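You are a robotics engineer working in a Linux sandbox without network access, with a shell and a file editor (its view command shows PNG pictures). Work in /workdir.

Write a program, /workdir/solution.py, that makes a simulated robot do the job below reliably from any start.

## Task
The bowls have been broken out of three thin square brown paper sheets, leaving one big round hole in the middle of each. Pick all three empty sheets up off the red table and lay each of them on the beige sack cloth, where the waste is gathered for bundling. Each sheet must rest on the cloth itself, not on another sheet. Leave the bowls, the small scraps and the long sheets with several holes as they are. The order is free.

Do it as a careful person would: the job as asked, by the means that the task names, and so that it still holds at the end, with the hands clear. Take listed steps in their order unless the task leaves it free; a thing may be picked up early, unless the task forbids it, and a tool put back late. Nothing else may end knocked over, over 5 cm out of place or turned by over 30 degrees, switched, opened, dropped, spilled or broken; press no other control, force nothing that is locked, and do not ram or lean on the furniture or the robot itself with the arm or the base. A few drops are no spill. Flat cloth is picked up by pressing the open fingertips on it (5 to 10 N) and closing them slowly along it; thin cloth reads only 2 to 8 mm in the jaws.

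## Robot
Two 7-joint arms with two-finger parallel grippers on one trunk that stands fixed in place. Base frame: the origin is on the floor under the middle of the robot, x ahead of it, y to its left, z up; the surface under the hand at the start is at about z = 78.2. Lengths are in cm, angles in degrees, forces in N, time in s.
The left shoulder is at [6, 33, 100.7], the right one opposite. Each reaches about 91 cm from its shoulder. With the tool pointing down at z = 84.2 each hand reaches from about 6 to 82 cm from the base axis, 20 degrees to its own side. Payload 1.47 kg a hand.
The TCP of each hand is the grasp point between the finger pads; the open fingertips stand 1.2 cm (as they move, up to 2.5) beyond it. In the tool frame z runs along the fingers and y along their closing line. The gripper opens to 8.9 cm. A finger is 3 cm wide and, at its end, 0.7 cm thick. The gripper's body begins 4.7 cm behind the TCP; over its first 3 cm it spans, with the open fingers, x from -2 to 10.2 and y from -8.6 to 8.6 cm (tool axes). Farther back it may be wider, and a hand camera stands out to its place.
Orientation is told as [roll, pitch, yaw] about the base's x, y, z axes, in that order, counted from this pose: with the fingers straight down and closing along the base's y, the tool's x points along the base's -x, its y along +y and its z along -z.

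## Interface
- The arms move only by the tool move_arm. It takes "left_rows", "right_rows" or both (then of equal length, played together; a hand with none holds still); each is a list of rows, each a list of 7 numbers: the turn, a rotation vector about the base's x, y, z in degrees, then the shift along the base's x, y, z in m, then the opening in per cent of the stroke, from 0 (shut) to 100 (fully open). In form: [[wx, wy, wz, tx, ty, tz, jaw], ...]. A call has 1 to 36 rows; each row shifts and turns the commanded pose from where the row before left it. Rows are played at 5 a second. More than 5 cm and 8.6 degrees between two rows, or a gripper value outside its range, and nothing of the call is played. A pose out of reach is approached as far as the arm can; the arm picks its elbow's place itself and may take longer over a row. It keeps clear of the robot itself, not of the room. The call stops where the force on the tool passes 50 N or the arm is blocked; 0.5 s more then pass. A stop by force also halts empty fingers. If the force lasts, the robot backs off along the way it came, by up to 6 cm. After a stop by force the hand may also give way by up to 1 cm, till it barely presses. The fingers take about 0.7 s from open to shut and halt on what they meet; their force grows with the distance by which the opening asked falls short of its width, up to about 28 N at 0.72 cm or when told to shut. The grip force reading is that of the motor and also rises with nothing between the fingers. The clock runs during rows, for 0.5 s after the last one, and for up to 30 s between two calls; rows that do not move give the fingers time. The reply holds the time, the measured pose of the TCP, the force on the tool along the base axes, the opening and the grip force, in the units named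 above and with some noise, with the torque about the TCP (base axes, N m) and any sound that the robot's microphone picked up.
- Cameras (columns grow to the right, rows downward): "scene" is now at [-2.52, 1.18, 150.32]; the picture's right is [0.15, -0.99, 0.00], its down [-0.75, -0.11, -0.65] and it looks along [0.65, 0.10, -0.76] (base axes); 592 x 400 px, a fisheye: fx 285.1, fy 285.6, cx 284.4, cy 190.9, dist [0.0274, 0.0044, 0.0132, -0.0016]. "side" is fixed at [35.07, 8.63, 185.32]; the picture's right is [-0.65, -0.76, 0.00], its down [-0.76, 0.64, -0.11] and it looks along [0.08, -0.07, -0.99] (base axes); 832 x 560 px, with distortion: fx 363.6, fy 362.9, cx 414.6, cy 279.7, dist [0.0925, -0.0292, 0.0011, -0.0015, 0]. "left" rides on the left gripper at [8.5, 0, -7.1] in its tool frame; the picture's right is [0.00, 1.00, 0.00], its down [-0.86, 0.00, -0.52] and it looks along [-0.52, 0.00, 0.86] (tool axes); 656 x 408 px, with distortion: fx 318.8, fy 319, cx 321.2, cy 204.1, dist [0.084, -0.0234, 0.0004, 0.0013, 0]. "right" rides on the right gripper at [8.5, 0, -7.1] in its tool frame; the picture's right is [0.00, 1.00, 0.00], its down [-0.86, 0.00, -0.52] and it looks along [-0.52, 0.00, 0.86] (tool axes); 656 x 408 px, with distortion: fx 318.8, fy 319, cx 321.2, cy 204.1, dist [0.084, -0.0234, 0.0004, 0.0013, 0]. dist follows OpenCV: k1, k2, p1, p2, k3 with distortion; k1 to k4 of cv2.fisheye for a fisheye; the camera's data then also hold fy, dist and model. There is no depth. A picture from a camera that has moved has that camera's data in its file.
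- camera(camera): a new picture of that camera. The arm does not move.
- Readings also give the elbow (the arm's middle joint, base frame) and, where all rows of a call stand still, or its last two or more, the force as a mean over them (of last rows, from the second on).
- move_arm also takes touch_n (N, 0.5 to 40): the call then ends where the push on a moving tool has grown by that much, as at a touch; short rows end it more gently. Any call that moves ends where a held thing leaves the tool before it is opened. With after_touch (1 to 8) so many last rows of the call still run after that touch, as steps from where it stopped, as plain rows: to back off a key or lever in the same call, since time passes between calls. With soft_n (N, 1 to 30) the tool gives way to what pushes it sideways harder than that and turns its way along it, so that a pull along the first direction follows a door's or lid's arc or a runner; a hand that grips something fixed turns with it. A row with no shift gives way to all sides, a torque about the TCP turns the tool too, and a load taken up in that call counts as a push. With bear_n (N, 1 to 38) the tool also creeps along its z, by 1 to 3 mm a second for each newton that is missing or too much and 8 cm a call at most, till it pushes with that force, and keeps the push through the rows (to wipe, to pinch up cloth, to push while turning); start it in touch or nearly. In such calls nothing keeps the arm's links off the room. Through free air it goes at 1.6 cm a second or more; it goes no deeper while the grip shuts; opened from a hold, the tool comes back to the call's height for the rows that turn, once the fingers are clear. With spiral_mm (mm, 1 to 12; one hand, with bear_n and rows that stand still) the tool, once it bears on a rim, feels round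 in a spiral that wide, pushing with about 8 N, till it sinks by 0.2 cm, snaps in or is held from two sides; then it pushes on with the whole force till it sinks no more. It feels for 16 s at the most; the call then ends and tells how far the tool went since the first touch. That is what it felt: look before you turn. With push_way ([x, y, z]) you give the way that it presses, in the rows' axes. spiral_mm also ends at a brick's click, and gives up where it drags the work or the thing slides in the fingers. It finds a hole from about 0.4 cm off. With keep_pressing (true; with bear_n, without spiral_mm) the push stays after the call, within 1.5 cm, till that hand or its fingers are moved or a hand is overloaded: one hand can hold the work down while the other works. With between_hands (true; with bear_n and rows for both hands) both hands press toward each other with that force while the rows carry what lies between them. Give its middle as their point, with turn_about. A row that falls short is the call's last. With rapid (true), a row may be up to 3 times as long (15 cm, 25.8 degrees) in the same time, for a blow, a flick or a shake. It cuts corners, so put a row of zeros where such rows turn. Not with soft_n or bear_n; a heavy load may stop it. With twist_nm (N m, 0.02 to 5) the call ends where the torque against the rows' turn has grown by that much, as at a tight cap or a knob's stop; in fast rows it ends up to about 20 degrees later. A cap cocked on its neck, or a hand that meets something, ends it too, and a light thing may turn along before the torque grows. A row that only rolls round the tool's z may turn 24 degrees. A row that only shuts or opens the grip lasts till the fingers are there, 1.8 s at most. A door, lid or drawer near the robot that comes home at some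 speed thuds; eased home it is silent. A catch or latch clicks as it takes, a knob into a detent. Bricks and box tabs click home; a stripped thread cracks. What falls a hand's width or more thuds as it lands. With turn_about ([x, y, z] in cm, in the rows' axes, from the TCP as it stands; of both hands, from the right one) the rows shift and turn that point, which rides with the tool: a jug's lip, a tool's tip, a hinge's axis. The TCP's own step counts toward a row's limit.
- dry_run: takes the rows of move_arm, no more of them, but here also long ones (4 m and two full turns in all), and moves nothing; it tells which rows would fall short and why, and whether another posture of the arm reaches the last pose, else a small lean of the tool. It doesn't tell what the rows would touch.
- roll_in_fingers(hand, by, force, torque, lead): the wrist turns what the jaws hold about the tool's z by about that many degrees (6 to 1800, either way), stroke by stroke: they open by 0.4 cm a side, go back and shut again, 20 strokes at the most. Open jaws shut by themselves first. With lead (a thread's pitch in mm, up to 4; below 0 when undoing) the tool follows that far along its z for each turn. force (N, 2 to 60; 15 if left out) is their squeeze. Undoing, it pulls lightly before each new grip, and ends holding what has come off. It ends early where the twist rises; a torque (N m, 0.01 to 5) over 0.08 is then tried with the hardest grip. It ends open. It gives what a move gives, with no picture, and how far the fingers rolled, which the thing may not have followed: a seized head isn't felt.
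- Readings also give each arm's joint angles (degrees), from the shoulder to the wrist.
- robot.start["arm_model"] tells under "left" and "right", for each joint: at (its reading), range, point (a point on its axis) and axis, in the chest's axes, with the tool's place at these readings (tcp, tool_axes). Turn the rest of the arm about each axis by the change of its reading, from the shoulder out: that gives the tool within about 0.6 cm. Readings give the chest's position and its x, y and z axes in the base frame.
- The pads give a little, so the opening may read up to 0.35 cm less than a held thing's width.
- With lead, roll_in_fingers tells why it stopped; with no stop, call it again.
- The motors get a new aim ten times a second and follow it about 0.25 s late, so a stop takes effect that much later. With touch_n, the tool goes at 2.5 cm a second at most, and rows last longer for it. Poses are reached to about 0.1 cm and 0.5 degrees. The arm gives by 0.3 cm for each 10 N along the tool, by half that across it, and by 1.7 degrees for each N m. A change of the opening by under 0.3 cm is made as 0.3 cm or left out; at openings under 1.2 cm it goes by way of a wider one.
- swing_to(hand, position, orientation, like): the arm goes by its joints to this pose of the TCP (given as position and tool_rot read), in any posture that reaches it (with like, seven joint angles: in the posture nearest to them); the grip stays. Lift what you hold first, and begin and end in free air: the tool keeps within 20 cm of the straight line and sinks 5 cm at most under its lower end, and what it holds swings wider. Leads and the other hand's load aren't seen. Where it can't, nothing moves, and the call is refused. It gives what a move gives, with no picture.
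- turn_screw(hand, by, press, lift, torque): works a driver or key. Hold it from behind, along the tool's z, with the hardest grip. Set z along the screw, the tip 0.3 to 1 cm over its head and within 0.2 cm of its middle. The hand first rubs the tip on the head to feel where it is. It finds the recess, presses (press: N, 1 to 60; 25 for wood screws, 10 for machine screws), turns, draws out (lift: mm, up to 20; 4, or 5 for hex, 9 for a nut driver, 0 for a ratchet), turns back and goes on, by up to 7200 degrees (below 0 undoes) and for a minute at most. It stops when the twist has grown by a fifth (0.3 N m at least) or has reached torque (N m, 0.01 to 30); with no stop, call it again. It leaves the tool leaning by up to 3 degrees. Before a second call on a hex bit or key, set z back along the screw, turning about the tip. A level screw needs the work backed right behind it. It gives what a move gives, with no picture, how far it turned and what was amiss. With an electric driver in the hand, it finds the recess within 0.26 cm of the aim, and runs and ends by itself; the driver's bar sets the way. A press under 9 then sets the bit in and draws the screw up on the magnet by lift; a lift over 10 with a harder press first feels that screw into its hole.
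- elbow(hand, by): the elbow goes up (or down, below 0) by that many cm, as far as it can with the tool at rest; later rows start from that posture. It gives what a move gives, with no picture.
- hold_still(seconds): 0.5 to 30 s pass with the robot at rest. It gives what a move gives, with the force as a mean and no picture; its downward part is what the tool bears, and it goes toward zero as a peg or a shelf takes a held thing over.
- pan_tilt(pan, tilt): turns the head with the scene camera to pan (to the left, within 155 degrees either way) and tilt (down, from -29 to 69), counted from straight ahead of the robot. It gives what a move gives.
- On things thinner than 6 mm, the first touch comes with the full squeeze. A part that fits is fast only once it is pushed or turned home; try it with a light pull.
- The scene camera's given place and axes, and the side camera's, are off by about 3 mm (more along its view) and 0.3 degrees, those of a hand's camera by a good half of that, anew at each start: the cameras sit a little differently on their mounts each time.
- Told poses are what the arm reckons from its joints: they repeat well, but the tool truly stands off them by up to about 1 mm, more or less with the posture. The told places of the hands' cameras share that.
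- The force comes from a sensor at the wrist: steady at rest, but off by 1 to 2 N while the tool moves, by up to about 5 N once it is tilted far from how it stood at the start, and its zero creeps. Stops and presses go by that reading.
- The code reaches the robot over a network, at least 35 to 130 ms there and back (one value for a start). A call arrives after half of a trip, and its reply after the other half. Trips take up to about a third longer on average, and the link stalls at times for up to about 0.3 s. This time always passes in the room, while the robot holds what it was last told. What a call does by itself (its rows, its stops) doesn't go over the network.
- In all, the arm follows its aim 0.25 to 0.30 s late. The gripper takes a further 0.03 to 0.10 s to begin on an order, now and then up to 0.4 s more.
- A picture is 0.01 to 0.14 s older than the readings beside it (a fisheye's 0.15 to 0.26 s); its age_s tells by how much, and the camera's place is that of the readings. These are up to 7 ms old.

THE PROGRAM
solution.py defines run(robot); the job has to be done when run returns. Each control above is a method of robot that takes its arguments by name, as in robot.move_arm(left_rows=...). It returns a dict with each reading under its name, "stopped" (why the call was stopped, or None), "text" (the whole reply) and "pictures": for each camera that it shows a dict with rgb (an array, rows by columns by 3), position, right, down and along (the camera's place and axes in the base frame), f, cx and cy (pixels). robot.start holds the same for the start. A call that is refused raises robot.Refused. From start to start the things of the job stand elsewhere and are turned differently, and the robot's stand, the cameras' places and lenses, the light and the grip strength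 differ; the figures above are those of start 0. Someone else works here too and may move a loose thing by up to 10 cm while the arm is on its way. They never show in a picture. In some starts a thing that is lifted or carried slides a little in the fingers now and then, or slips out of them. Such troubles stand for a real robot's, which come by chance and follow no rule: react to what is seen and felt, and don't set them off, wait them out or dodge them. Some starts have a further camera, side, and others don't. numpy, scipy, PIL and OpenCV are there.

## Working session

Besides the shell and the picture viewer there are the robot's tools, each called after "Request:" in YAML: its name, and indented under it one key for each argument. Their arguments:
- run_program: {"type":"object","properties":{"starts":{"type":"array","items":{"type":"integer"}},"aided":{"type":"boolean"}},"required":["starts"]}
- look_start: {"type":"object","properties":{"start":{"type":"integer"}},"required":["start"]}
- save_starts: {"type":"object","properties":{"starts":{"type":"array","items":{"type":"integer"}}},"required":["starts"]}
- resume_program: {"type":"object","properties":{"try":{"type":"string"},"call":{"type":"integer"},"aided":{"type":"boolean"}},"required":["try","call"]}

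Start 0 reads:
clock: 0.0
left_position: [48.36, 22.75, 99.84]
left_tool_rot: [0.0, -0.1, 0.0]
left_force: [0.0, 0.0, 0.0]
left_torque: [0.0, 0.0, 0.0]
left_gripper_width: 8.87
left_grasp_force: 0.1
left_joint angles: [93.4, -26.8, -68.8, 118.9, -26.1, 73.1, -145.1]
left_elbow: [11.6, 44.2, 127.7]
right_position: [40.6, -22.16, 109.15]
right_tool_rot: [0.0, 0.0, 0.0]
right_force: [0.0, 0.0, 0.0]
right_torque: [0.0, 0.0, 0.0]
right_gripper_width: 8.87
right_grasp_force: 0.2
right_joint angles: [78.6, -35.0, -43.7, 117.2, -23.3, 89.7, -139.3]
right_elbow: [6.79, -47.09, 126.91]
chest position: [0.01, 0.0, 100.69]
chest axes: [[1.0, -0.0002, 0.0], [0.0002, 1.0, 0.0], [0.0, 0.0, 1.0]]
head pan, tilt: [8.7, 49.2]
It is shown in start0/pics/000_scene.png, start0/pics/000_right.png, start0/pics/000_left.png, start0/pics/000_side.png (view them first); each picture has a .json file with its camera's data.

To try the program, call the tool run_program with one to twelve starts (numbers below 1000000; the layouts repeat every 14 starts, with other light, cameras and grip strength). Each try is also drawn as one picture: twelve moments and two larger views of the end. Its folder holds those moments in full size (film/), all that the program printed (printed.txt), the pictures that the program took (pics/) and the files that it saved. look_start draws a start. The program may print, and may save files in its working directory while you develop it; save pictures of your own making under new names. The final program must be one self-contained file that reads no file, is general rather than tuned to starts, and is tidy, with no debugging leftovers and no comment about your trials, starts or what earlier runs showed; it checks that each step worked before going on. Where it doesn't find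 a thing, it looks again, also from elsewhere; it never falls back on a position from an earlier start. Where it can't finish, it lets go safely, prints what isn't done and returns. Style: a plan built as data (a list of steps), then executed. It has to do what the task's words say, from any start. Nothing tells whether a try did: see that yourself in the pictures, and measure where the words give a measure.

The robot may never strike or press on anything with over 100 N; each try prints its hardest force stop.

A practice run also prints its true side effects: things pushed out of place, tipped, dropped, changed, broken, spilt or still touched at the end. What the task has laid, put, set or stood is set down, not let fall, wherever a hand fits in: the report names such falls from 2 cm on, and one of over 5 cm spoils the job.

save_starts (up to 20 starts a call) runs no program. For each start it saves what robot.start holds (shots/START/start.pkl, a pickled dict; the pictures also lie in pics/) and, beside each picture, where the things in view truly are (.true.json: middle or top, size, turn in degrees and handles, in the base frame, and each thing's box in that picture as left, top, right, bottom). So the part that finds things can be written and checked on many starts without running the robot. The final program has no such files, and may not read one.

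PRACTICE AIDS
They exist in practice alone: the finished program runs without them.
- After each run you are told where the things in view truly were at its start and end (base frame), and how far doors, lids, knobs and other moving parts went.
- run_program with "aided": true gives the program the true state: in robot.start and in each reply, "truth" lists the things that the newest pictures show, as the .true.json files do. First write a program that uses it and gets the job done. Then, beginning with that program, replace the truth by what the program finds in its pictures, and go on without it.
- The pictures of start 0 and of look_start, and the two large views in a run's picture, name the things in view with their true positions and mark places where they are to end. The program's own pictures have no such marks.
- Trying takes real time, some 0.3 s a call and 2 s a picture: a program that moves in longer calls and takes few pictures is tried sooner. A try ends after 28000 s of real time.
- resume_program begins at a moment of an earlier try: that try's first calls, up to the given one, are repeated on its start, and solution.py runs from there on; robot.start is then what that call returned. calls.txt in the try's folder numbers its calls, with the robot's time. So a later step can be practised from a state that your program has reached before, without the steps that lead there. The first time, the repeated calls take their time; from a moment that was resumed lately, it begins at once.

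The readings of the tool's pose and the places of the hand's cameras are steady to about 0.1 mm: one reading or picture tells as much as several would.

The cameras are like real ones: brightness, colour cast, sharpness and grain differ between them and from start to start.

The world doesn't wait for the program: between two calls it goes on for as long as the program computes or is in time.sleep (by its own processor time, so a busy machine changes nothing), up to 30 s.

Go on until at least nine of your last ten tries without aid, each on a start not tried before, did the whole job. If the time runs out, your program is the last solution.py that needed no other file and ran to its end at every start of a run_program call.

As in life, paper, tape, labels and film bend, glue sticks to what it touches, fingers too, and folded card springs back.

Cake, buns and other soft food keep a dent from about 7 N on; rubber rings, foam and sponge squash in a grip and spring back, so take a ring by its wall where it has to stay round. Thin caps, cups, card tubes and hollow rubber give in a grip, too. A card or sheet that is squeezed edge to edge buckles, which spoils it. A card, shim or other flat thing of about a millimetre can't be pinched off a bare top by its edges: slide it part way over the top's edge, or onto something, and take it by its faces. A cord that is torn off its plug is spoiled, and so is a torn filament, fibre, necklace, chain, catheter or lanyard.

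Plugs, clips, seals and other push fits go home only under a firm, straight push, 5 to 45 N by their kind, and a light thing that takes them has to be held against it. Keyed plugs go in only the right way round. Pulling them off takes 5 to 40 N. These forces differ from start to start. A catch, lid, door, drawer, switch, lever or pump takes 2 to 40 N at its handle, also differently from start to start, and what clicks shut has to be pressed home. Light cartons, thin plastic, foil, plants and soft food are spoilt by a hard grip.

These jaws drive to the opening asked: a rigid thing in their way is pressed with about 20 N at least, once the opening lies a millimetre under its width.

```bash
cd /workdir; ls -laR . | head -50; cat start0/pics/*.json; nproc; free -g; python3 -c "import cv2, numpy, scipy; print(cv2.__version__, numpy.__version__, scipy.__version__)"
```

```text
.:
total 16
drwxr-xr-x  4 agent agent 4096 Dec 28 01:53 .
drwxr-xr-x 22 root  root  4096 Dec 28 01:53 ..
drwxr-xr-x  2 agent agent 4096 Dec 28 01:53 pics
drwxr-xr-x  3 agent agent 4096 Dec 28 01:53 start0

./pics:
total 8
drwxr-xr-x 2 agent agent 4096 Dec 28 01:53 .
drwxr-xr-x 4 agent agent 4096 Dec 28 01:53 ..

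./start0:
total 12
drwxr-xr-x 3 agent agent 4096 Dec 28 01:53 .
drwxr-xr-x 4 agent agent 4096 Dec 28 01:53 ..
drwxr-xr-x 2 agent agent 4096 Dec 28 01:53 pics

./start0/pics:
total 1752
drwxr-xr-x 2 agent agent   4096 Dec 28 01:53 .
drwxr-xr-x 3 agent agent   4096 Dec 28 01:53 ..
-rw-r--r-- 1 agent agent    271 Jan  1  1970 000_left.json
-rw-r--r-- 1 agent agent 337359 Jan  1  1970 000_left.png
-rw-r--r-- 1 agent agent    267 Jan  1  1970 000_right.json
-rw-r--r-- 1 agent agent 302948 Jan  1  1970 000_right.png
-rw-r--r-- 1 agent agent    270 Jan  1  1970 000_scene.json
-rw-r--r-- 1 agent agent 387281 Jan  1  1970 000_scene.png
-rw-r--r-- 1 agent agent    272 Jan  1  1970 000_side.json
-rw-r--r-- 1 agent agent 734993 Jan  1  1970 000_side.png
{"position": [39.89, 22.67, 106.93], "right": [-0.0016, 1.0, -0.0004], "down": [0.8546, 0.0017, 0.5193], "along": [0.5193, 0.0005, -0.8546], "f": 318.8, "cx": 321.2, "cy": 204.1, "fy": 319.0, "dist": [0.084, -0.0234, 0.0004, 0.0013, 0], "model": "radial", "age_s": 0.099}{"position": [32.11, -22.17, 116.27], "right": [-0.0008, 1.0, 0.0009], "down": [0.856, 0.0003, 0.517], "along": [0.517, 0.0012, -0.856], "f": 318.8, "cx": 321.2, "cy": 204.1, "fy": 319.0, "dist": [0.084, -0.0234, 0.0004, 0.0013, 0], "model": "radial", "age_s": 0.104}{"position": [-2.52, 1.18, 150.32], "right": [0.1511, -0.9885, 0.0], "down": [-0.7479, -0.1143, -0.654], "along": [0.6464, 0.0988, -0.7565], "f": 285.1, "cx": 284.4, "cy": 190.9, "fy": 285.6, "dist": [0.0274, 0.0044, 0.0132, -0.0016], "model": "fisheye", "age_s": 0.236}{"position": [35.07, 8.63, 185.32], "right": [-0.6464, -0.763, 0.0], "down": [-0.7587, 0.6428, -0.106], "along": [0.0809, -0.0685, -0.9944], "f": 363.6, "cx": 414.6, "cy": 279.7, "fy": 362.9, "dist": [0.0925, -0.0292, 0.0011, -0.0015, 0], "model":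 "radial", "age_s": 0.09}2
               total        used        free      shared  buff/cache   available
Mem:               3           0           3           0           0           3
Swap:              0           0           0
4.12.0 2.3.5 1.16.1
```

View /workdir/start0/pics/000_scene.png

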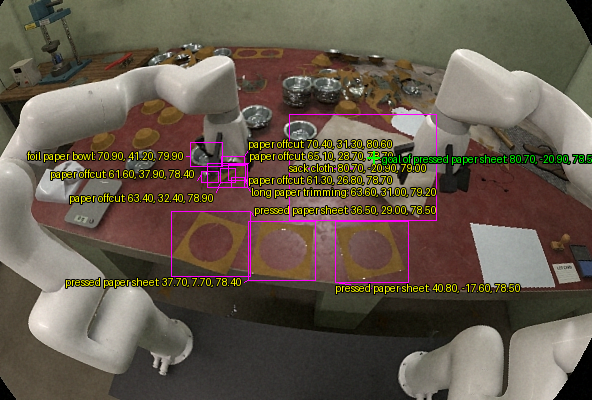

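View /workdir/start0/pics/000_side.png

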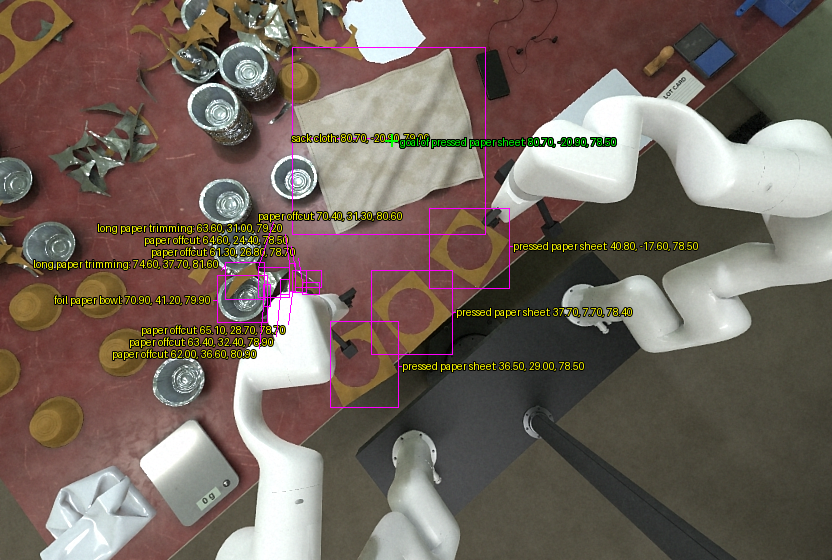

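View /workdir/start0/pics/000_left.png

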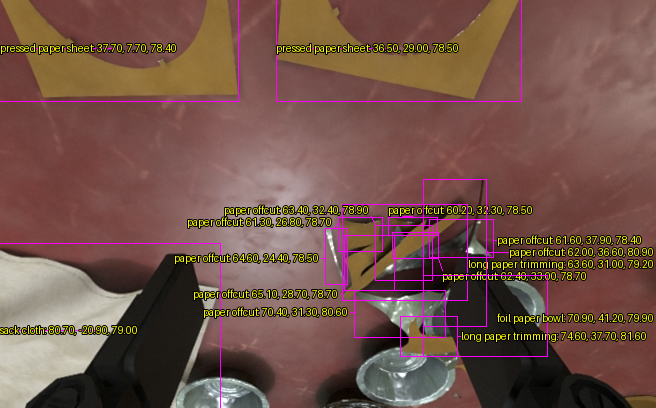

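View /workdir/start0/pics/000_right.png

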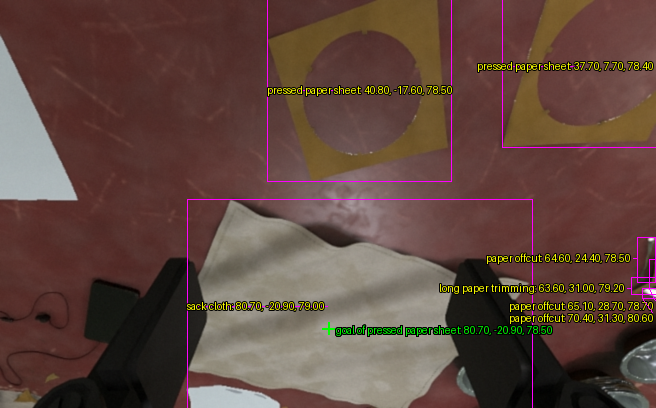

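Request:
save_starts:
  starts: [0,1,2,3,4,5,6,7,8,9,10,11,12,13]

```text
shots/0: start.pkl, pics/000_scene.true.json, pics/000_right.true.json, pics/000_left.true.json, pics/000_side.true.json
shots/1: start.pkl, pics/000_scene.true.json, pics/000_right.true.json, pics/000_left.true.json, pics/000_side.true.json
shots/2: start.pkl, pics/000_scene.true.json, pics/000_right.true.json, pics/000_left.true.json, pics/000_side.true.json
shots/3: start.pkl, pics/000_scene.true.json, pics/000_right.true.json, pics/000_left.true.json, pics/000_side.true.json
shots/4: start.pkl, pics/000_scene.true.json, pics/000_right.true.json, pics/000_left.true.json, pics/000_side.true.json
shots/5: start.pkl, pics/000_scene.true.json, pics/000_right.true.json, pics/000_left.true.json, pics/000_side.true.json
shots/6: start.pkl, pics/000_scene.true.json, pics/000_right.true.json, pics/000_left.true.json, pics/000_side.true.json
shots/7: start.pkl, pics/000_scene.true.json, pics/000_right.true.json, pics/000_left.true.json, pics/000_side.true.json
shots/8: start.pkl, pics/000_scene.true.json, pics/000_right.true.json, pics/000_left.true.json, pics/000_side.true.json
shots/9: start.pkl, pics/000_scene.true.json, pics/000_right.true.json, pics/000_left.true.json, pics/000_side.true.json
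shots/10: start.pkl, pics/000_scene.true.json, pics/000_right.true.json, pics/000_left.true.json, pics/000_side.true.json
shots/11: start.pkl, pics/000_scene.true.json, pics/000_right.true.json, pics/000_left.true.json, pics/000_side.true.json
shots/12: start.pkl, pics/000_scene.true.json, pics/000_right.true.json, pics/000_left.true.json, pics/000_side.true.json
shots/13: start.pkl, pics/000_scene.true.json, pics/000_right.true.json, pics/000_left.true.json, pics/000_side.true.json
```

```bash
cd /workdir; cat shots/0/pics/000_scene.true.json; echo; python3 -c "
import pickle
s=pickle.load(open('shots/0/start.pkl','rb'))
for k,v in s.items():
    if k=='pictures':
        for c,p in v.items(): print(c,{a:(b if a!='rgb' else b.shape) for a,b in p.items()})
    else: print(k,':',v)
"
```

```text
{"time_s": 0.0, "things": [{"name": "pressed paper sheet", "centre": [36.5, 29.0, 78.5], "size": [18.1, 18.2, 0.5], "yaw": -10.0, "tilt": 0, "foot_top_z": [78.2, 78.7], "box": [171, 211, 250, 276]}, {"name": "sack cloth", "centre": [80.7, -20.9, 79.0], "corners": [[107.5, -4.9, 78.8], [69.3, 10.0, 78.3], [54.2, -34.8, 78.5], [91.3, -52.5, 79.4]], "top_z": 81.4, "own_corners": [[69.3, 10.0, 78.3], [54.2, -34.8, 78.5], [91.3, -52.5, 79.4], [107.5, -4.9, 78.8]], "lies_open": 0.94, "box": [289, 114, 436, 220]}, {"name": "pressed paper sheet", "centre": [37.7, 7.7, 78.4], "size": [18.3, 17.7, 0.5], "yaw": -177.0, "tilt": 0, "foot_top_z": [78.2, 78.7], "box": [248, 221, 315, 280]}, {"name": "pressed paper sheet", "centre": [40.8, -17.6, 78.5], "size": [18.0, 17.7, 0.5], "yaw": 107.0, "tilt": 0, "foot_top_z": [78.2, 78.7], "box": [335, 221, 408, 282]}, {"name": "paper offcut", "centre": [61.3, 26.8, 78.7], "size": [4.8, 4.7, 1.0], "yaw": -89.0, "tilt": 3, "foot_top_z": [78.0, 79.4], "box":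 [231, 177, 244, 187]}, {"name": "paper offcut", "centre": [60.2, 32.3, 78.5], "size": [5.2, 2.5, 0.7], "yaw": -90.0, "tilt": 2, "foot_top_z": [78.1, 78.9]}, {"name": "paper offcut", "centre": [64.6, 24.4, 78.5], "size": [2.3, 8.5, 0.8], "yaw": -86.0, "tilt": 7, "foot_top_z": [77.9, 79.2]}, {"name": "long paper trimming", "centre": [63.6, 31.0, 79.2], "corners": [[71.0, 26.0, 78.5], [57.9, 37.5, 78.9], [56.8, 36.6, 79.0], [70.5, 25.2, 78.6]], "top_z": 79.6, "own_corners": [[56.8, 36.6, 79.0], [60.0, 32.0, 79.6], [71.0, 26.0, 78.5], [57.9, 37.5, 78.9]], "lies_open": 1.0, "box": [207, 163, 247, 187]}, {"name": "paper offcut", "centre": [65.1, 28.7, 78.7], "size": [7.0, 7.3, 0.6], "yaw": -90.0, "tilt": 6, "foot_top_z": [77.9, 79.5], "box": [228, 164, 245, 180]}, {"name": "paper offcut", "centre": [62.4, 33.0, 78.7], "size": [5.7, 4.6, 0.9], "yaw": -90.0, "tilt": 9, "foot_top_z": [77.8, 79.6]}, {"name": "paper offcut", "centre": [63.4, 32.4, 78.9], "size": [6.5, 9.3, 0.8], "yaw": -89.0, "tilt": 9, "foot_top_z": [77.7, 80.2], "box": [220, 168, 235, 182]}, {"name": "paper offcut", "centre": [62.0, 36.6, 80.9], "size": [6.1, 16.2, 1.9], "yaw": -99.0, "tilt": 66, "foot_top_z": [77.6, 84.3]}, {"name": "paper offcut", "centre": [61.6, 37.9, 78.4], "size": [7.5, 4.9, 0.7], "yaw": -90.0, "tilt": 6, "foot_top_z": [77.6, 79.2], "box": [201, 171, 218, 182]}, {"name": "paper offcut", "centre": [70.4, 31.3, 80.6], "size": [10.0, 8.7, 1.9], "yaw": -90.0, "tilt": 19, "foot_top_z": [77.7, 83.5], "box": [221, 156, 244, 165]}, {"name": "long paper trimming", "centre": [74.6, 37.7, 81.6], "corners": [[74.3, 44.6, 80.7], [73.2, 44.4, 80.7], [70.4, 33.7, 81.7], [76.2, 32.4, 82.0]], "top_z": 82.0, "own_corners": [[73.2, 44.4, 80.7], [70.4, 33.7, 81.7], [76.2, 32.4, 82.0], [75.9, 41.2, 81.4]], "lies_open":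 1.0}, {"name": "foil paper bowl", "centre": [70.9, 41.2, 79.9], "size": [13.3, 13.3, 3.4], "yaw": -60.0, "tilt": 0, "foot_top_z": [78.2, 81.6], "box": [190, 142, 222, 166]}]}
stopped : None
text : clock: 0.0
left_position: [48.36, 22.75, 99.84]
left_tool_rot: [0.0, -0.1, 0.0]
left_force: [0.0, 0.0, 0.0]
left_torque: [0.0, 0.0, 0.0]
left_gripper_width: 8.87
left_grasp_force: 0.1
left_joint angles: [93.4, -26.8, -68.8, 118.9, -26.1, 73.1, -145.1]
left_elbow: [11.6, 44.2, 127.7]
right_position: [40.6, -22.16, 109.15]
right_tool_rot: [0.0, 0.0, 0.0]
right_force: [0.0, 0.0, 0.0]
right_torque: [0.0, 0.0, 0.0]
right_gripper_width: 8.87
right_grasp_force: 0.2
right_joint angles: [78.6, -35.0, -43.7, 117.2, -23.3, 89.7, -139.3]
right_elbow: [6.79, -47.09, 126.91]
chest position: [0.01, 0.0, 100.69]
chest axes: [[1.0, -0.0002, 0.0], [0.0002, 1.0, 0.0], [0.0, 0.0, 1.0]]
head pan, tilt: [8.7, 49.2]
clock : 0.0
left_position : [48.36, 22.75, 99.84]
left_tool_rot : [0.0, -0.1, 0.0]
left_force : [0.0, 0.0, 0.0]
left_torque : [0.0, 0.0, 0.0]
left_gripper_width : 8.87
left_grasp_force : 0.1
left_joint angles : [93.4, -26.8, -68.8, 118.9, -26.1, 73.1, -145.1]
left_elbow : [11.6, 44.2, 127.7]
right_position : [40.6, -22.16, 109.15]
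right_tool_rot : [0.0, 0.0, 0.0]
right_force : [0.0, 0.0, 0.0]
right_torque : [0.0, 0.0, 0.0]
right_gripper_width : 8.87
right_grasp_force : 0.2
right_joint angles : [78.6, -35.0, -43.7, 117.2, -23.3, 89.7, -139.3]
right_elbow : [6.79, -47.09, 126.91]
chest position : [0.01, 0.0, 100.69]
chest axes : [[1.0, -0.0002, 0.0], [0.0002, 1.0, 0.0], [0.0, 0.0, 1.0]]
head pan, tilt : [8.7, 49.2]
scene {'position': array([ -2.52,   1.18, 150.32]), 'right': array([ 0.1511, -0.9885,  0.    ]), 'down': array([-0.7479, -0.1143, -0.654 ]), 'along': array([ 0.6464,  0.0988, -0.7565]), 'f': 285.1, 'cx': 284.4, 'cy': 190.9, 'fy': 285.6, 'dist': array([ 0.0274,  0.0044,  0.0132, -0.0016]), 'model': 'fisheye', 'age_s': 0.236, 'rgb': (400, 592, 3)}
right {'position': array([ 32.11, -22.17, 116.27]), 'right': array([-8.e-04,  1.e+00,  9.e-04]), 'down': array([8.56e-01, 3.00e-04, 5.17e-01]), 'along': array([ 0.517 ,  0.0012, -0.856 ]), 'f': 318.8, 'cx': 321.2, 'cy': 204.1, 'fy': 319.0, 'dist': array([ 0.084 , -0.0234,  0.0004,  0.0013,  0.    ]), 'model': 'radial', 'age_s': 0.104, 'rgb': (408, 656, 3)}
left {'position': array([ 39.89,  22.67, 106.93]), 'right': array([-1.6e-03,  1.0e+00, -4.0e-04]), 'down': array([0.8546, 0.0017, 0.5193]), 'along': array([ 5.193e-01,  5.000e-04, -8.546e-01]), 'f': 318.8, 'cx': 321.2, 'cy': 204.1, 'fy': 319.0, 'dist': array([ 0.084 , -0.0234,  0.0004,  0.0013,  0.    ]), 'model': 'radial', 'age_s': 0.099, 'rgb': (408, 656, 3)}
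side {'position': array([ 35.07,   8.63, 185.32]), 'right': array([-0.6464, -0.763 ,  0.    ]), 'down': array([-0.7587,  0.6428, -0.106 ]), 'along': array([ 0.0809, -0.0685, -0.9944]), 'f': 363.6, 'cx': 414.6, 'cy': 279.7, 'fy': 362.9, 'dist': array([ 0.0925, -0.0292,  0.0011, -0.0015,  0.    ]), 'model': 'radial', 'age_s': 0.09, 'rgb': (560, 832, 3)}
arm_model : {'left': {'at': [93.36, -26.77, -68.81, 118.86, -26.06, 73.13, -145.09], 'range': [[-175.0, 175.0], [-116.0, 118.0], [-175.0, 175.0], [-3.0, 181.0], [-175.0, 175.0], [-95.0, 178.0], [-175.0, 175.0]], 'point': [[6.0, 33.0, 0.0], [6.0, 33.0, 0.0], [6.77, 46.17, 26.16], [11.56, 44.19, 27.02], [42.07, 27.1, 23.81], [42.07, 27.1, 23.81], [48.32, 22.75, 14.12]], 'axis': [[0.0, 0.0, -1.0], [0.9983, -0.0586, 0.0], [-0.0264, -0.4496, -0.8928], [0.4097, 0.8099, -0.4199], [-0.7859, 0.547, 0.2883], [0.5715, 0.8206, 0.0008], [-0.0021, 0.0005, 1.0]], 'slides': [False, False, False, False, False, False, False], 'tcp': [48.36, 22.75, -0.86], 'tool_axes': [[-1.0, -0.001, -0.0021], [-0.001, 1.0, -0.0005], [0.0021, -0.0005, -1.0]]}, 'right': {'at': [78.58, -34.96, -43.68, 117.16, -23.27, 89.68, -139.35], 'range': [[-175.0, 175.0], [-116.0, 118.0], [-175.0, 175.0], [-3.0, 181.0], [-175.0, 175.0], [-95.0, 178.0], [-175.0, 175.0]], 'point': [[6.0, -33.0, 0.0], [6.0, -33.0, 0.0], [2.67, -49.46, 24.01], [6.85, -47.12, 26.19], [34.85, -27.11, 33.12], [34.85, -27.11, 33.12], [40.61, -22.15, 23.42]], 'axis': [[0.0, 0.0, 1.0], [-0.9802, 0.198, 0.0], [-0.1135, -0.5617, 0.8195], [-0.5968, 0.698, 0.3957], [0.7586, 0.6516, -0.0054], [-0.6516, 0.7586, 0.0007], [-0.0004, 0.0006, -1.0]], 'slides': [False, False, False, False, False, False, False], 'tcp': [40.61, -22.14, 8.44], 'tool_axes': [[-1.0, -0.0002, 0.0004], [-0.0002, 1.0, 0.0006], [-0.0004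, 0.0006, -1.0]]}}
```

```bash
cd /workdir; python3 -c "
import pickle,json,glob
for i in range(14):
    s=pickle.load(open(f'shots/{i}/start.pkl','rb'))
    print('---',i,s['left_position'],s['right_position'],s['head pan, tilt'],s['chest position'], s['pictures']['scene']['position'])
    seen={}
    for f in glob.glob(f'shots/{i}/pics/*.true.json'):
        d=json.load(open(f))
        for t in (d if isinstance(d,list) else d.get('things',d)):
            if 'sheet' in t['name'] or 'cloth' in t['name']:
                t={k:v for k,v in t.items() if k!='box'}
                seen[json.dumps(t)]=1
    for k in sorted(seen): print(k)
"
```

```text
--- 0 [48.36, 22.75, 99.84] [40.6, -22.16, 109.15] [8.7, 49.2] [0.01, 0.0, 100.69] [ -2.52   1.18 150.32]
{"name": "pressed paper sheet", "centre": [36.5, 29.0, 78.5], "size": [18.1, 18.2, 0.5], "yaw": -10.0, "tilt": 0, "foot_top_z": [78.2, 78.7]}
{"name": "pressed paper sheet", "centre": [37.7, 7.7, 78.4], "size": [18.3, 17.7, 0.5], "yaw": -177.0, "tilt": 0, "foot_top_z": [78.2, 78.7]}
{"name": "pressed paper sheet", "centre": [40.8, -17.6, 78.5], "size": [18.0, 17.7, 0.5], "yaw": 107.0, "tilt": 0, "foot_top_z": [78.2, 78.7]}
{"name": "sack cloth", "centre": [80.7, -20.9, 79.0], "corners": [[107.5, -4.9, 78.8], [69.3, 10.0, 78.3], [54.2, -34.8, 78.5], [91.3, -52.5, 79.4]], "top_z": 81.4, "own_corners": [[69.3, 10.0, 78.3], [54.2, -34.8, 78.5], [91.3, -52.5, 79.4], [107.5, -4.9, 78.8]], "lies_open": 0.94}
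--- 1 [45.6, 7.96, 99.51] [38.58, -25.56, 108.76] [-5.8, 35.7] [0.01, 0.0, 100.71] [ -1.47  -0.88 152.28]
{"name": "pressed paper sheet", "centre": [33.0, 2.6, 78.4], "size": [18.3, 17.7, 0.5], "yaw": -79.0, "tilt": 0, "foot_top_z": [78.2, 78.7]}
{"name": "pressed paper sheet", "centre": [33.8, 31.7, 78.5], "size": [18.1, 18.2, 0.5], "yaw": 104.0, "tilt": 0, "foot_top_z": [78.2, 78.7]}
{"name": "pressed paper sheet", "centre": [35.4, -47.0, 78.5], "size": [18.0, 17.7, 0.5], "yaw": -60.0, "tilt": 0, "foot_top_z": [78.2, 78.7]}
{"name": "sack cloth", "centre": [75.7, -25.9, 79.0], "corners": [[102.5, -9.9, 78.8], [64.3, 5.0, 78.3], [49.2, -39.8, 78.5], [86.3, -57.5, 79.4]], "top_z": 81.4, "own_corners": [[64.3, 5.0, 78.3], [49.2, -39.8, 78.5], [86.3, -57.5, 79.4], [102.5, -9.9, 78.8]], "lies_open": 0.94}
--- 2 [45.48, 8.5, 101.21] [42.59, -33.28, 107.39] [2.8, 38.8] [0.0, 0.01, 100.71] [ -1.63   0.41 151.8 ]
{"name": "pressed paper sheet", "centre": [37.0, 16.5, 78.5], "size": [18.1, 18.2, 0.5], "yaw": 91.0, "tilt": 0, "foot_top_z": [78.2, 78.7]}
{"name": "pressed paper sheet", "centre": [39.5, -6.9, 78.4], "size": [18.3, 17.7, 0.5], "yaw": -90.0, "tilt": 0, "foot_top_z": [78.2, 78.7]}
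{"name": "pressed paper sheet", "centre": [39.7, -38.5, 78.5], "size": [18.0, 17.7, 0.5], "yaw": -91.0, "tilt": 0, "foot_top_z": [78.2, 78.7]}
{"name": "sack cloth", "centre": [80.7, -30.9, 79.0], "corners": [[107.5, -14.9, 78.8], [69.3, 0.1, 78.3], [54.2, -44.8, 78.5], [91.3, -62.5, 79.4]], "top_z": 81.4, "own_corners": [[69.3, 0.1, 78.3], [54.2, -44.8, 78.5], [91.3, -62.5, 79.4], [107.5, -14.9, 78.8]], "lies_open": 0.94}
--- 3 [43.47, 15.85, 103.75] [44.37, -22.03, 105.21] [-0.8, 68.8] [0.0, 0.0, 100.67] [-4.6100e+00 -7.0000e-02  1.4802e+02]
{"name": "pressed paper sheet", "centre": [39.0, 35.5, 78.5], "size": [18.1, 18.2, 0.5], "yaw": -35.0, "tilt": 0, "foot_top_z": [78.2, 78.7]}
{"name": "pressed paper sheet", "centre": [40.6, 0.3, 78.4], "size": [18.3, 17.7, 0.5], "yaw": -56.0, "tilt": 0, "foot_top_z": [78.2, 78.7]}
{"name": "pressed paper sheet", "centre": [41.5, -27.2, 78.5], "size": [18.0, 17.7, 0.5], "yaw": -46.0, "tilt": 0, "foot_top_z": [78.2, 78.7]}
{"name": "sack cloth", "centre": [80.7, -25.9, 79.0], "corners": [[107.5, -9.9, 78.8], [69.3, 5.0, 78.3], [54.2, -39.8, 78.5], [91.3, -57.5, 79.4]], "top_z": 81.4, "own_corners": [[69.3, 5.0, 78.3], [54.2, -39.8, 78.5], [91.3, -57.5, 79.4], [107.5, -9.9, 78.8]], "lies_open": 0.94}
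--- 4 [47.62, 12.83, 104.23] [43.77, -23.95, 108.87] [8.3, 54.9] [0.01, -0.01, 100.7] [ -3.06   1.04 149.57]
{"name": "pressed paper sheet", "centre": [39.5, -6.9, 78.4], "size": [18.3, 17.7, 0.5], "yaw": -90.0, "tilt": 0, "foot_top_z": [78.2, 78.7]}
{"name": "pressed paper sheet", "centre": [40.3, 27.3, 78.5], "size": [18.1, 18.2, 0.5], "yaw": 98.0, "tilt": 0, "foot_top_z": [78.2, 78.7]}
{"name": "pressed paper sheet", "centre": [43.5, -27.5, 78.5], "size": [18.0, 17.7, 0.5], "yaw": -86.0, "tilt": 0, "foot_top_z": [78.2, 78.7]}
{"name": "sack cloth", "centre": [80.7, -30.9, 79.0], "corners": [[107.5, -14.9, 78.8], [69.3, 0.0, 78.3], [54.2, -44.8, 78.5], [91.3, -62.5, 79.4]], "top_z": 81.4, "own_corners": [[69.3, 0.0, 78.3], [54.2, -44.8, 78.5], [91.3, -62.5, 79.4], [107.5, -14.9, 78.8]], "lies_open": 0.94}
--- 5 [39.02, 3.87, 109.96] [48.17, -40.29, 106.89] [-5.6, 39.1] [0.0, -0.0, 100.69] [ -1.68  -0.84 151.77]
{"name": "pressed paper sheet", "centre": [35.5, -4.7, 78.4], "size": [18.3, 17.7, 0.5], "yaw": -122.0, "tilt": 0, "foot_top_z": [78.2, 78.7]}
{"name": "pressed paper sheet", "centre": [35.9, 25.0, 78.5], "size": [18.1, 18.2, 0.5], "yaw": -97.0, "tilt": 0, "foot_top_z": [78.2, 78.7]}
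{"name": "pressed paper sheet", "centre": [36.8, -33.9, 78.5], "size": [18.0, 17.7, 0.5], "yaw": 168.0, "tilt": 0, "foot_top_z": [78.2, 78.7]}
{"name": "sack cloth", "centre": [75.7, -25.9, 79.0], "corners": [[102.5, -9.9, 78.8], [64.3, 5.0, 78.3], [49.2, -39.8, 78.5], [86.3, -57.5, 79.4]], "top_z": 81.4, "own_corners": [[64.3, 5.0, 78.3], [49.2, -39.8, 78.5], [86.3, -57.5, 79.4], [102.5, -9.9, 78.8]], "lies_open": 0.94}
--- 6 [38.53, 6.99, 105.13] [41.24, -29.03, 105.96] [0.1, 43.5] [0.0, -0.0, 100.71] [-1.9500e+00  2.0000e-02  1.5112e+02]
{"name": "pressed paper sheet", "centre": [37.8, -4.3, 78.4], "size": [18.3, 17.7, 0.5], "yaw": 171.0, "tilt": 0, "foot_top_z": [78.2, 78.7]}
{"name": "pressed paper sheet", "centre": [39.2, -41.3, 78.5], "size": [18.0, 17.7, 0.5], "yaw": 170.0, "tilt": 0, "foot_top_z": [78.2, 78.7]}
{"name": "pressed paper sheet", "centre": [39.3, 20.0, 78.5], "size": [18.1, 18.2, 0.5], "yaw": -90.0, "tilt": 0, "foot_top_z": [78.2, 78.7]}
{"name": "sack cloth", "centre": [80.7, -25.9, 79.0], "corners": [[107.5, -9.9, 78.8], [69.3, 5.0, 78.3], [54.2, -39.8, 78.5], [91.3, -57.5, 79.4]], "top_z": 81.4, "own_corners": [[69.3, 5.0, 78.3], [54.2, -39.8, 78.5], [91.3, -57.5, 79.4], [107.5, -9.9, 78.8]], "lies_open": 0.94}
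--- 7 [45.18, 9.74, 100.53] [37.74, -26.82, 110.0] [11.1, 38.6] [-0.01, 0.01, 100.72] [ -1.77   1.66 151.84]
{"name": "pressed paper sheet", "centre": [37.8, 30.3, 78.5], "size": [18.1, 18.2, 0.5], "yaw": -31.0, "tilt": 0, "foot_top_z": [78.2, 78.7]}
{"name": "pressed paper sheet", "centre": [38.7, -10.1, 78.4], "size": [18.3, 17.7, 0.5], "yaw": -152.0, "tilt": 0, "foot_top_z": [78.2, 78.7]}
{"name": "pressed paper sheet", "centre": [42.8, -42.8, 78.5], "size": [18.0, 17.7, 0.5], "yaw": 78.0, "tilt": 0, "foot_top_z": [78.2, 78.7]}
{"name": "sack cloth", "centre": [80.7, -30.9, 79.0], "corners": [[107.5, -14.9, 78.8], [69.3, 0.0, 78.3], [54.2, -44.8, 78.5], [91.3, -62.5, 79.4]], "top_z": 81.4, "own_corners": [[69.3, 0.0, 78.3], [54.2, -44.8, 78.5], [91.3, -62.5, 79.4], [107.5, -14.9, 78.8]], "lies_open": 0.94}
--- 8 [38.83, 4.95, 109.97] [48.52, -40.68, 99.59] [12.7, 45.2] [-0.01, -0.0, 100.71] [ -2.28   1.78 150.88]
{"name": "pressed paper sheet", "centre": [33.6, 22.9, 78.5], "size": [18.1, 18.2, 0.5], "yaw": -158.0, "tilt": 0, "foot_top_z": [78.2, 78.7]}
{"name": "pressed paper sheet", "centre": [36.2, -37.8, 78.5], "size": [18.0, 17.7, 0.5], "yaw": 14.0, "tilt": 0, "foot_top_z": [78.2, 78.7]}
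{"name": "pressed paper sheet", "centre": [37.2, -1.9, 78.4], "size": [18.3, 17.7, 0.5], "yaw": 74.0, "tilt": 0, "foot_top_z": [78.2, 78.7]}
{"name": "sack cloth", "centre": [75.7, -25.9, 79.0], "corners": [[102.5, -9.9, 78.8], [64.3, 5.0, 78.3], [49.2, -39.8, 78.5], [86.3, -57.5, 79.4]], "top_z": 81.4, "own_corners": [[64.3, 5.0, 78.3], [49.2, -39.8, 78.5], [86.3, -57.5, 79.4], [102.5, -9.9, 78.8]], "lies_open": 0.94}
--- 9 [51.49, 8.0, 107.26] [37.22, -34.69, 109.26] [3.3, 50.2] [-0.01, -0.02, 100.68] [ -2.53   0.45 150.18]
{"name": "pressed paper sheet", "centre": [36.6, -33.6, 78.5], "size": [18.0, 17.7, 0.5], "yaw": 94.0, "tilt": 0, "foot_top_z": [78.2, 78.7]}
{"name": "pressed paper sheet", "centre": [39.5, -6.9, 78.4], "size": [18.3, 17.7, 0.5], "yaw": -90.0, "tilt": 0, "foot_top_z": [78.2, 78.7]}
{"name": "pressed paper sheet", "centre": [39.5, 17.0, 78.5], "size": [18.1, 18.2, 0.5], "yaw": 91.0, "tilt": 0, "foot_top_z": [78.2, 78.7]}
{"name": "sack cloth", "centre": [80.7, -30.9, 79.0], "corners": [[107.5, -14.9, 78.8], [69.3, 0.1, 78.3], [54.2, -44.8, 78.5], [91.3, -62.5, 79.4]], "top_z": 81.4, "own_corners": [[69.3, 0.1, 78.3], [54.2, -44.8, 78.5], [91.3, -62.5, 79.4], [107.5, -14.9, 78.8]], "lies_open": 0.94}
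--- 10 [38.46, 7.37, 106.46] [42.04, -19.33, 104.18] [-9.0, 68.8] [0.0, 0.02, 100.71] [ -4.68  -0.87 148.02]
{"name": "pressed paper sheet", "centre": [33.9, 34.1, 78.5], "size": [18.1, 18.2, 0.5], "yaw": -123.0, "tilt": 0, "foot_top_z": [78.2, 78.7]}
{"name": "pressed paper sheet", "centre": [38.9, 4.2, 78.4], "size": [18.3, 17.7, 0.5], "yaw": 179.0, "tilt": 0, "foot_top_z": [78.2, 78.7]}
{"name": "pressed paper sheet", "centre": [39.1, -34.7, 78.5], "size": [18.0, 17.7, 0.5], "yaw": -177.0, "tilt": 0, "foot_top_z": [78.2, 78.7]}
{"name": "sack cloth", "centre": [75.7, -25.9, 79.0], "corners": [[102.5, -9.9, 78.8], [64.3, 5.0, 78.3], [49.2, -39.8, 78.5], [86.3, -57.5, 79.4]], "top_z": 81.4, "own_corners": [[64.3, 5.0, 78.3], [49.2, -39.8, 78.5], [86.3, -57.5, 79.4], [102.5, -9.9, 78.8]], "lies_open": 0.94}
--- 11 [43.67, 15.45, 101.09] [45.62, -24.88, 100.78] [-11.5, 68.7] [0.0, -0.0, 100.7] [ -4.72  -1.11 148.03]
{"name": "pressed paper sheet", "centre": [37.4, 37.6, 78.5], "size": [18.1, 18.2, 0.5], "yaw": -16.0, "tilt": 0, "foot_top_z": [78.2, 78.7]}
{"name": "pressed paper sheet", "centre": [39.0, 4.4, 78.4], "size": [18.3, 17.7, 0.5], "yaw": 147.0, "tilt": 0, "foot_top_z": [78.2, 78.7]}
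{"name": "pressed paper sheet", "centre": [41.0, -35.1, 78.5], "size": [18.0, 17.7, 0.5], "yaw": -116.0, "tilt": 0, "foot_top_z": [78.2, 78.7]}
{"name": "sack cloth", "centre": [80.7, -25.9, 79.0], "corners": [[107.5, -9.9, 78.8], [69.3, 5.0, 78.3], [54.2, -39.8, 78.5], [91.3, -57.5, 79.4]], "top_z": 81.4, "own_corners": [[69.3, 5.0, 78.3], [54.2, -39.8, 78.5], [91.3, -57.5, 79.4], [107.5, -9.9, 78.8]], "lies_open": 0.94}
--- 12 [46.27, 0.14, 100.49] [46.7, -34.88, 104.05] [6.0, 53.9] [0.0, 0.0, 100.7] [ -2.92   0.77 149.69]
{"name": "pressed paper sheet", "centre": [37.8, -50.3, 78.5], "size": [18.0, 17.7, 0.5], "yaw": -106.0, "tilt": 0, "foot_top_z": [78.2, 78.7]}
{"name": "pressed paper sheet", "centre": [41.0, -12.9, 78.4], "size": [18.3, 17.7, 0.5], "yaw": 25.0, "tilt": 0, "foot_top_z": [78.2, 78.7]}
{"name": "pressed paper sheet", "centre": [41.3, 24.5, 78.5], "size": [18.1, 18.2, 0.5], "yaw": 14.0, "tilt": 0, "foot_top_z": [78.2, 78.7]}
{"name": "sack cloth", "centre": [80.7, -30.9, 79.0], "corners": [[107.5, -14.9, 78.8], [69.3, 0.1, 78.3], [54.2, -44.8, 78.5], [91.3, -62.5, 79.4]], "top_z": 81.4, "own_corners": [[69.3, 0.1, 78.3], [54.2, -44.8, 78.5], [91.3, -62.5, 79.4], [107.5, -14.9, 78.8]], "lies_open": 0.94}
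--- 13 [38.79, 5.11, 105.23] [40.55, -22.24, 104.75] [-3.7, 42.9] [0.01, 0.0, 100.7] [ -1.92  -0.53 151.21]
{"name": "pressed paper sheet", "centre": [32.3, -32.2, 78.5], "size": [18.0, 17.7, 0.5], "yaw": 75.0, "tilt": 0, "foot_top_z": [78.2, 78.7]}
{"name": "pressed paper sheet", "centre": [33.7, 3.0, 78.4], "size": [18.3, 17.7, 0.5], "yaw": 123.0, "tilt": 0, "foot_top_z": [78.2, 78.7]}
{"name": "pressed paper sheet", "centre": [35.5, 29.2, 78.5], "size": [18.1, 18.2, 0.5], "yaw": 103.0, "tilt": 0, "foot_top_z": [78.2, 78.7]}
{"name": "sack cloth", "centre": [75.7, -30.9, 79.0], "corners": [[102.5, -14.9, 78.8], [64.3, 0.0, 78.3], [49.2, -44.8, 78.5], [86.3, -62.5, 79.4]], "top_z": 81.4, "own_corners": [[64.3, 0.0, 78.3], [49.2, -44.8, 78.5], [86.3, -62.5, 79.4], [102.5, -14.9, 78.8]], "lies_open": 0.94}
```

```bash
cd /workdir; mkdir -p dev; cat > dev/mont.py <<'E'
import pickle,cv2,numpy as np
S=[pickle.load(open(f'shots/{i}/start.pkl','rb')) for i in range(14)]
for name,idx in (('a',range(0,6)),('b',range(6,12))):
    ims=[S[i]['pictures']['scene']['rgb'] for i in idx]
    rows=[np.hstack(ims[j:j+3]) for j in (0,3)]
    cv2.imwrite(f'dev/scene_{name}.png',np.vstack(rows)[:,:,::-1])
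im=S[0]['pictures']['side']['rgb']
cv2.imwrite('dev/side0.png',cv2.resize(im,None,fx=2,fy=2,interpolation=cv2.INTER_CUBIC)[:,:,::-1])
for i in range(14): print(i, list(S[i]['pictures']), {c:(p['rgb'].shape,p['f'],p['model']) for c,p in S[i]['pictures'].items()})
E
python3 dev/mont.py
```

```text
0 ['scene', 'right', 'left', 'side'] {'scene': ((400, 592, 3), 285.1, 'fisheye'), 'right': ((408, 656, 3), 318.8, 'radial'), 'left': ((408, 656, 3), 318.8, 'radial'), 'side': ((560, 832, 3), 363.6, 'radial')}
1 ['scene', 'right', 'left', 'side'] {'scene': ((400, 592, 3), 285.1, 'fisheye'), 'right': ((408, 656, 3), 318.8, 'radial'), 'left': ((408, 656, 3), 318.8, 'radial'), 'side': ((560, 832, 3), 737.7, 'radial')}
2 ['scene', 'right', 'left', 'side'] {'scene': ((400, 592, 3), 285.1, 'fisheye'), 'right': ((408, 656, 3), 318.8, 'radial'), 'left': ((408, 656, 3), 318.8, 'radial'), 'side': ((560, 832, 3), 582.9, 'radial')}
3 ['scene', 'right', 'left', 'side'] {'scene': ((400, 592, 3), 285.1, 'fisheye'), 'right': ((408, 656, 3), 318.8, 'radial'), 'left': ((408, 656, 3), 318.8, 'radial'), 'side': ((560, 832, 3), 576.0, 'radial')}
4 ['scene', 'right', 'left', 'side'] {'scene': ((400, 592, 3), 285.1, 'fisheye'), 'right': ((408, 656, 3), 318.8, 'radial'), 'left': ((408, 656, 3), 318.8, 'radial'), 'side': ((560, 832, 3), 628.4, 'radial')}
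5 ['scene', 'right', 'left', 'side'] {'scene': ((400, 592, 3), 285.1, 'fisheye'), 'right': ((408, 656, 3), 318.8, 'radial'), 'left': ((408, 656, 3), 318.8, 'radial'), 'side': ((560, 832, 3), 505.7, 'radial')}
6 ['scene', 'right', 'left', 'side'] {'scene': ((400, 592, 3), 285.1, 'fisheye'), 'right': ((408, 656, 3), 318.8, 'radial'), 'left': ((408, 656, 3), 318.8, 'radial'), 'side': ((560, 832, 3), 729.0, 'radial')}
7 ['scene', 'right', 'left', 'side'] {'scene': ((400, 592, 3), 285.1, 'fisheye'), 'right': ((408, 656, 3), 318.8, 'radial'), 'left': ((408, 656, 3), 318.8, 'radial'), 'side': ((560, 832, 3), 645.6, 'radial')}
8 ['scene', 'right', 'left', 'side'] {'scene': ((400, 592, 3), 285.1, 'fisheye'), 'right': ((408, 656, 3), 318.8, 'radial'), 'left': ((408, 656, 3), 318.8, 'radial'), 'side': ((560, 832, 3), 412.0, 'radial')}
9 ['scene', 'right', 'left', 'side'] {'scene': ((400, 592, 3), 285.1, 'fisheye'), 'right': ((408, 656, 3), 318.8, 'radial'), 'left': ((408, 656, 3), 318.8, 'radial'), 'side': ((560, 832, 3), 548.3, 'radial')}
10 ['scene', 'right', 'left', 'side'] {'scene': ((400, 592, 3), 285.1, 'fisheye'), 'right': ((408, 656, 3), 318.8, 'radial'), 'left': ((408, 656, 3), 318.8, 'radial'), 'side': ((560, 832, 3), 449.4, 'radial')}
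11 ['scene', 'right', 'left', 'side'] {'scene': ((400, 592, 3), 285.1, 'fisheye'), 'right': ((408, 656, 3), 318.8, 'radial'), 'left': ((408, 656, 3), 318.8, 'radial'), 'side': ((560, 832, 3), 544.7, 'radial')}
12 ['scene', 'right', 'left', 'side'] {'scene': ((400, 592, 3), 285.1, 'fisheye'), 'right': ((408, 656, 3), 318.8, 'radial'), 'left': ((408, 656, 3), 318.8, 'radial'), 'side': ((560, 832, 3), 737.7, 'radial')}
13 ['scene', 'right', 'left', 'side'] {'scene': ((400, 592, 3), 285.1, 'fisheye'), 'right': ((408, 656, 3), 318.8, 'radial'), 'left': ((408, 656, 3), 318.8, 'radial'), 'side': ((560, 832, 3), 313.8, 'radial')}
```

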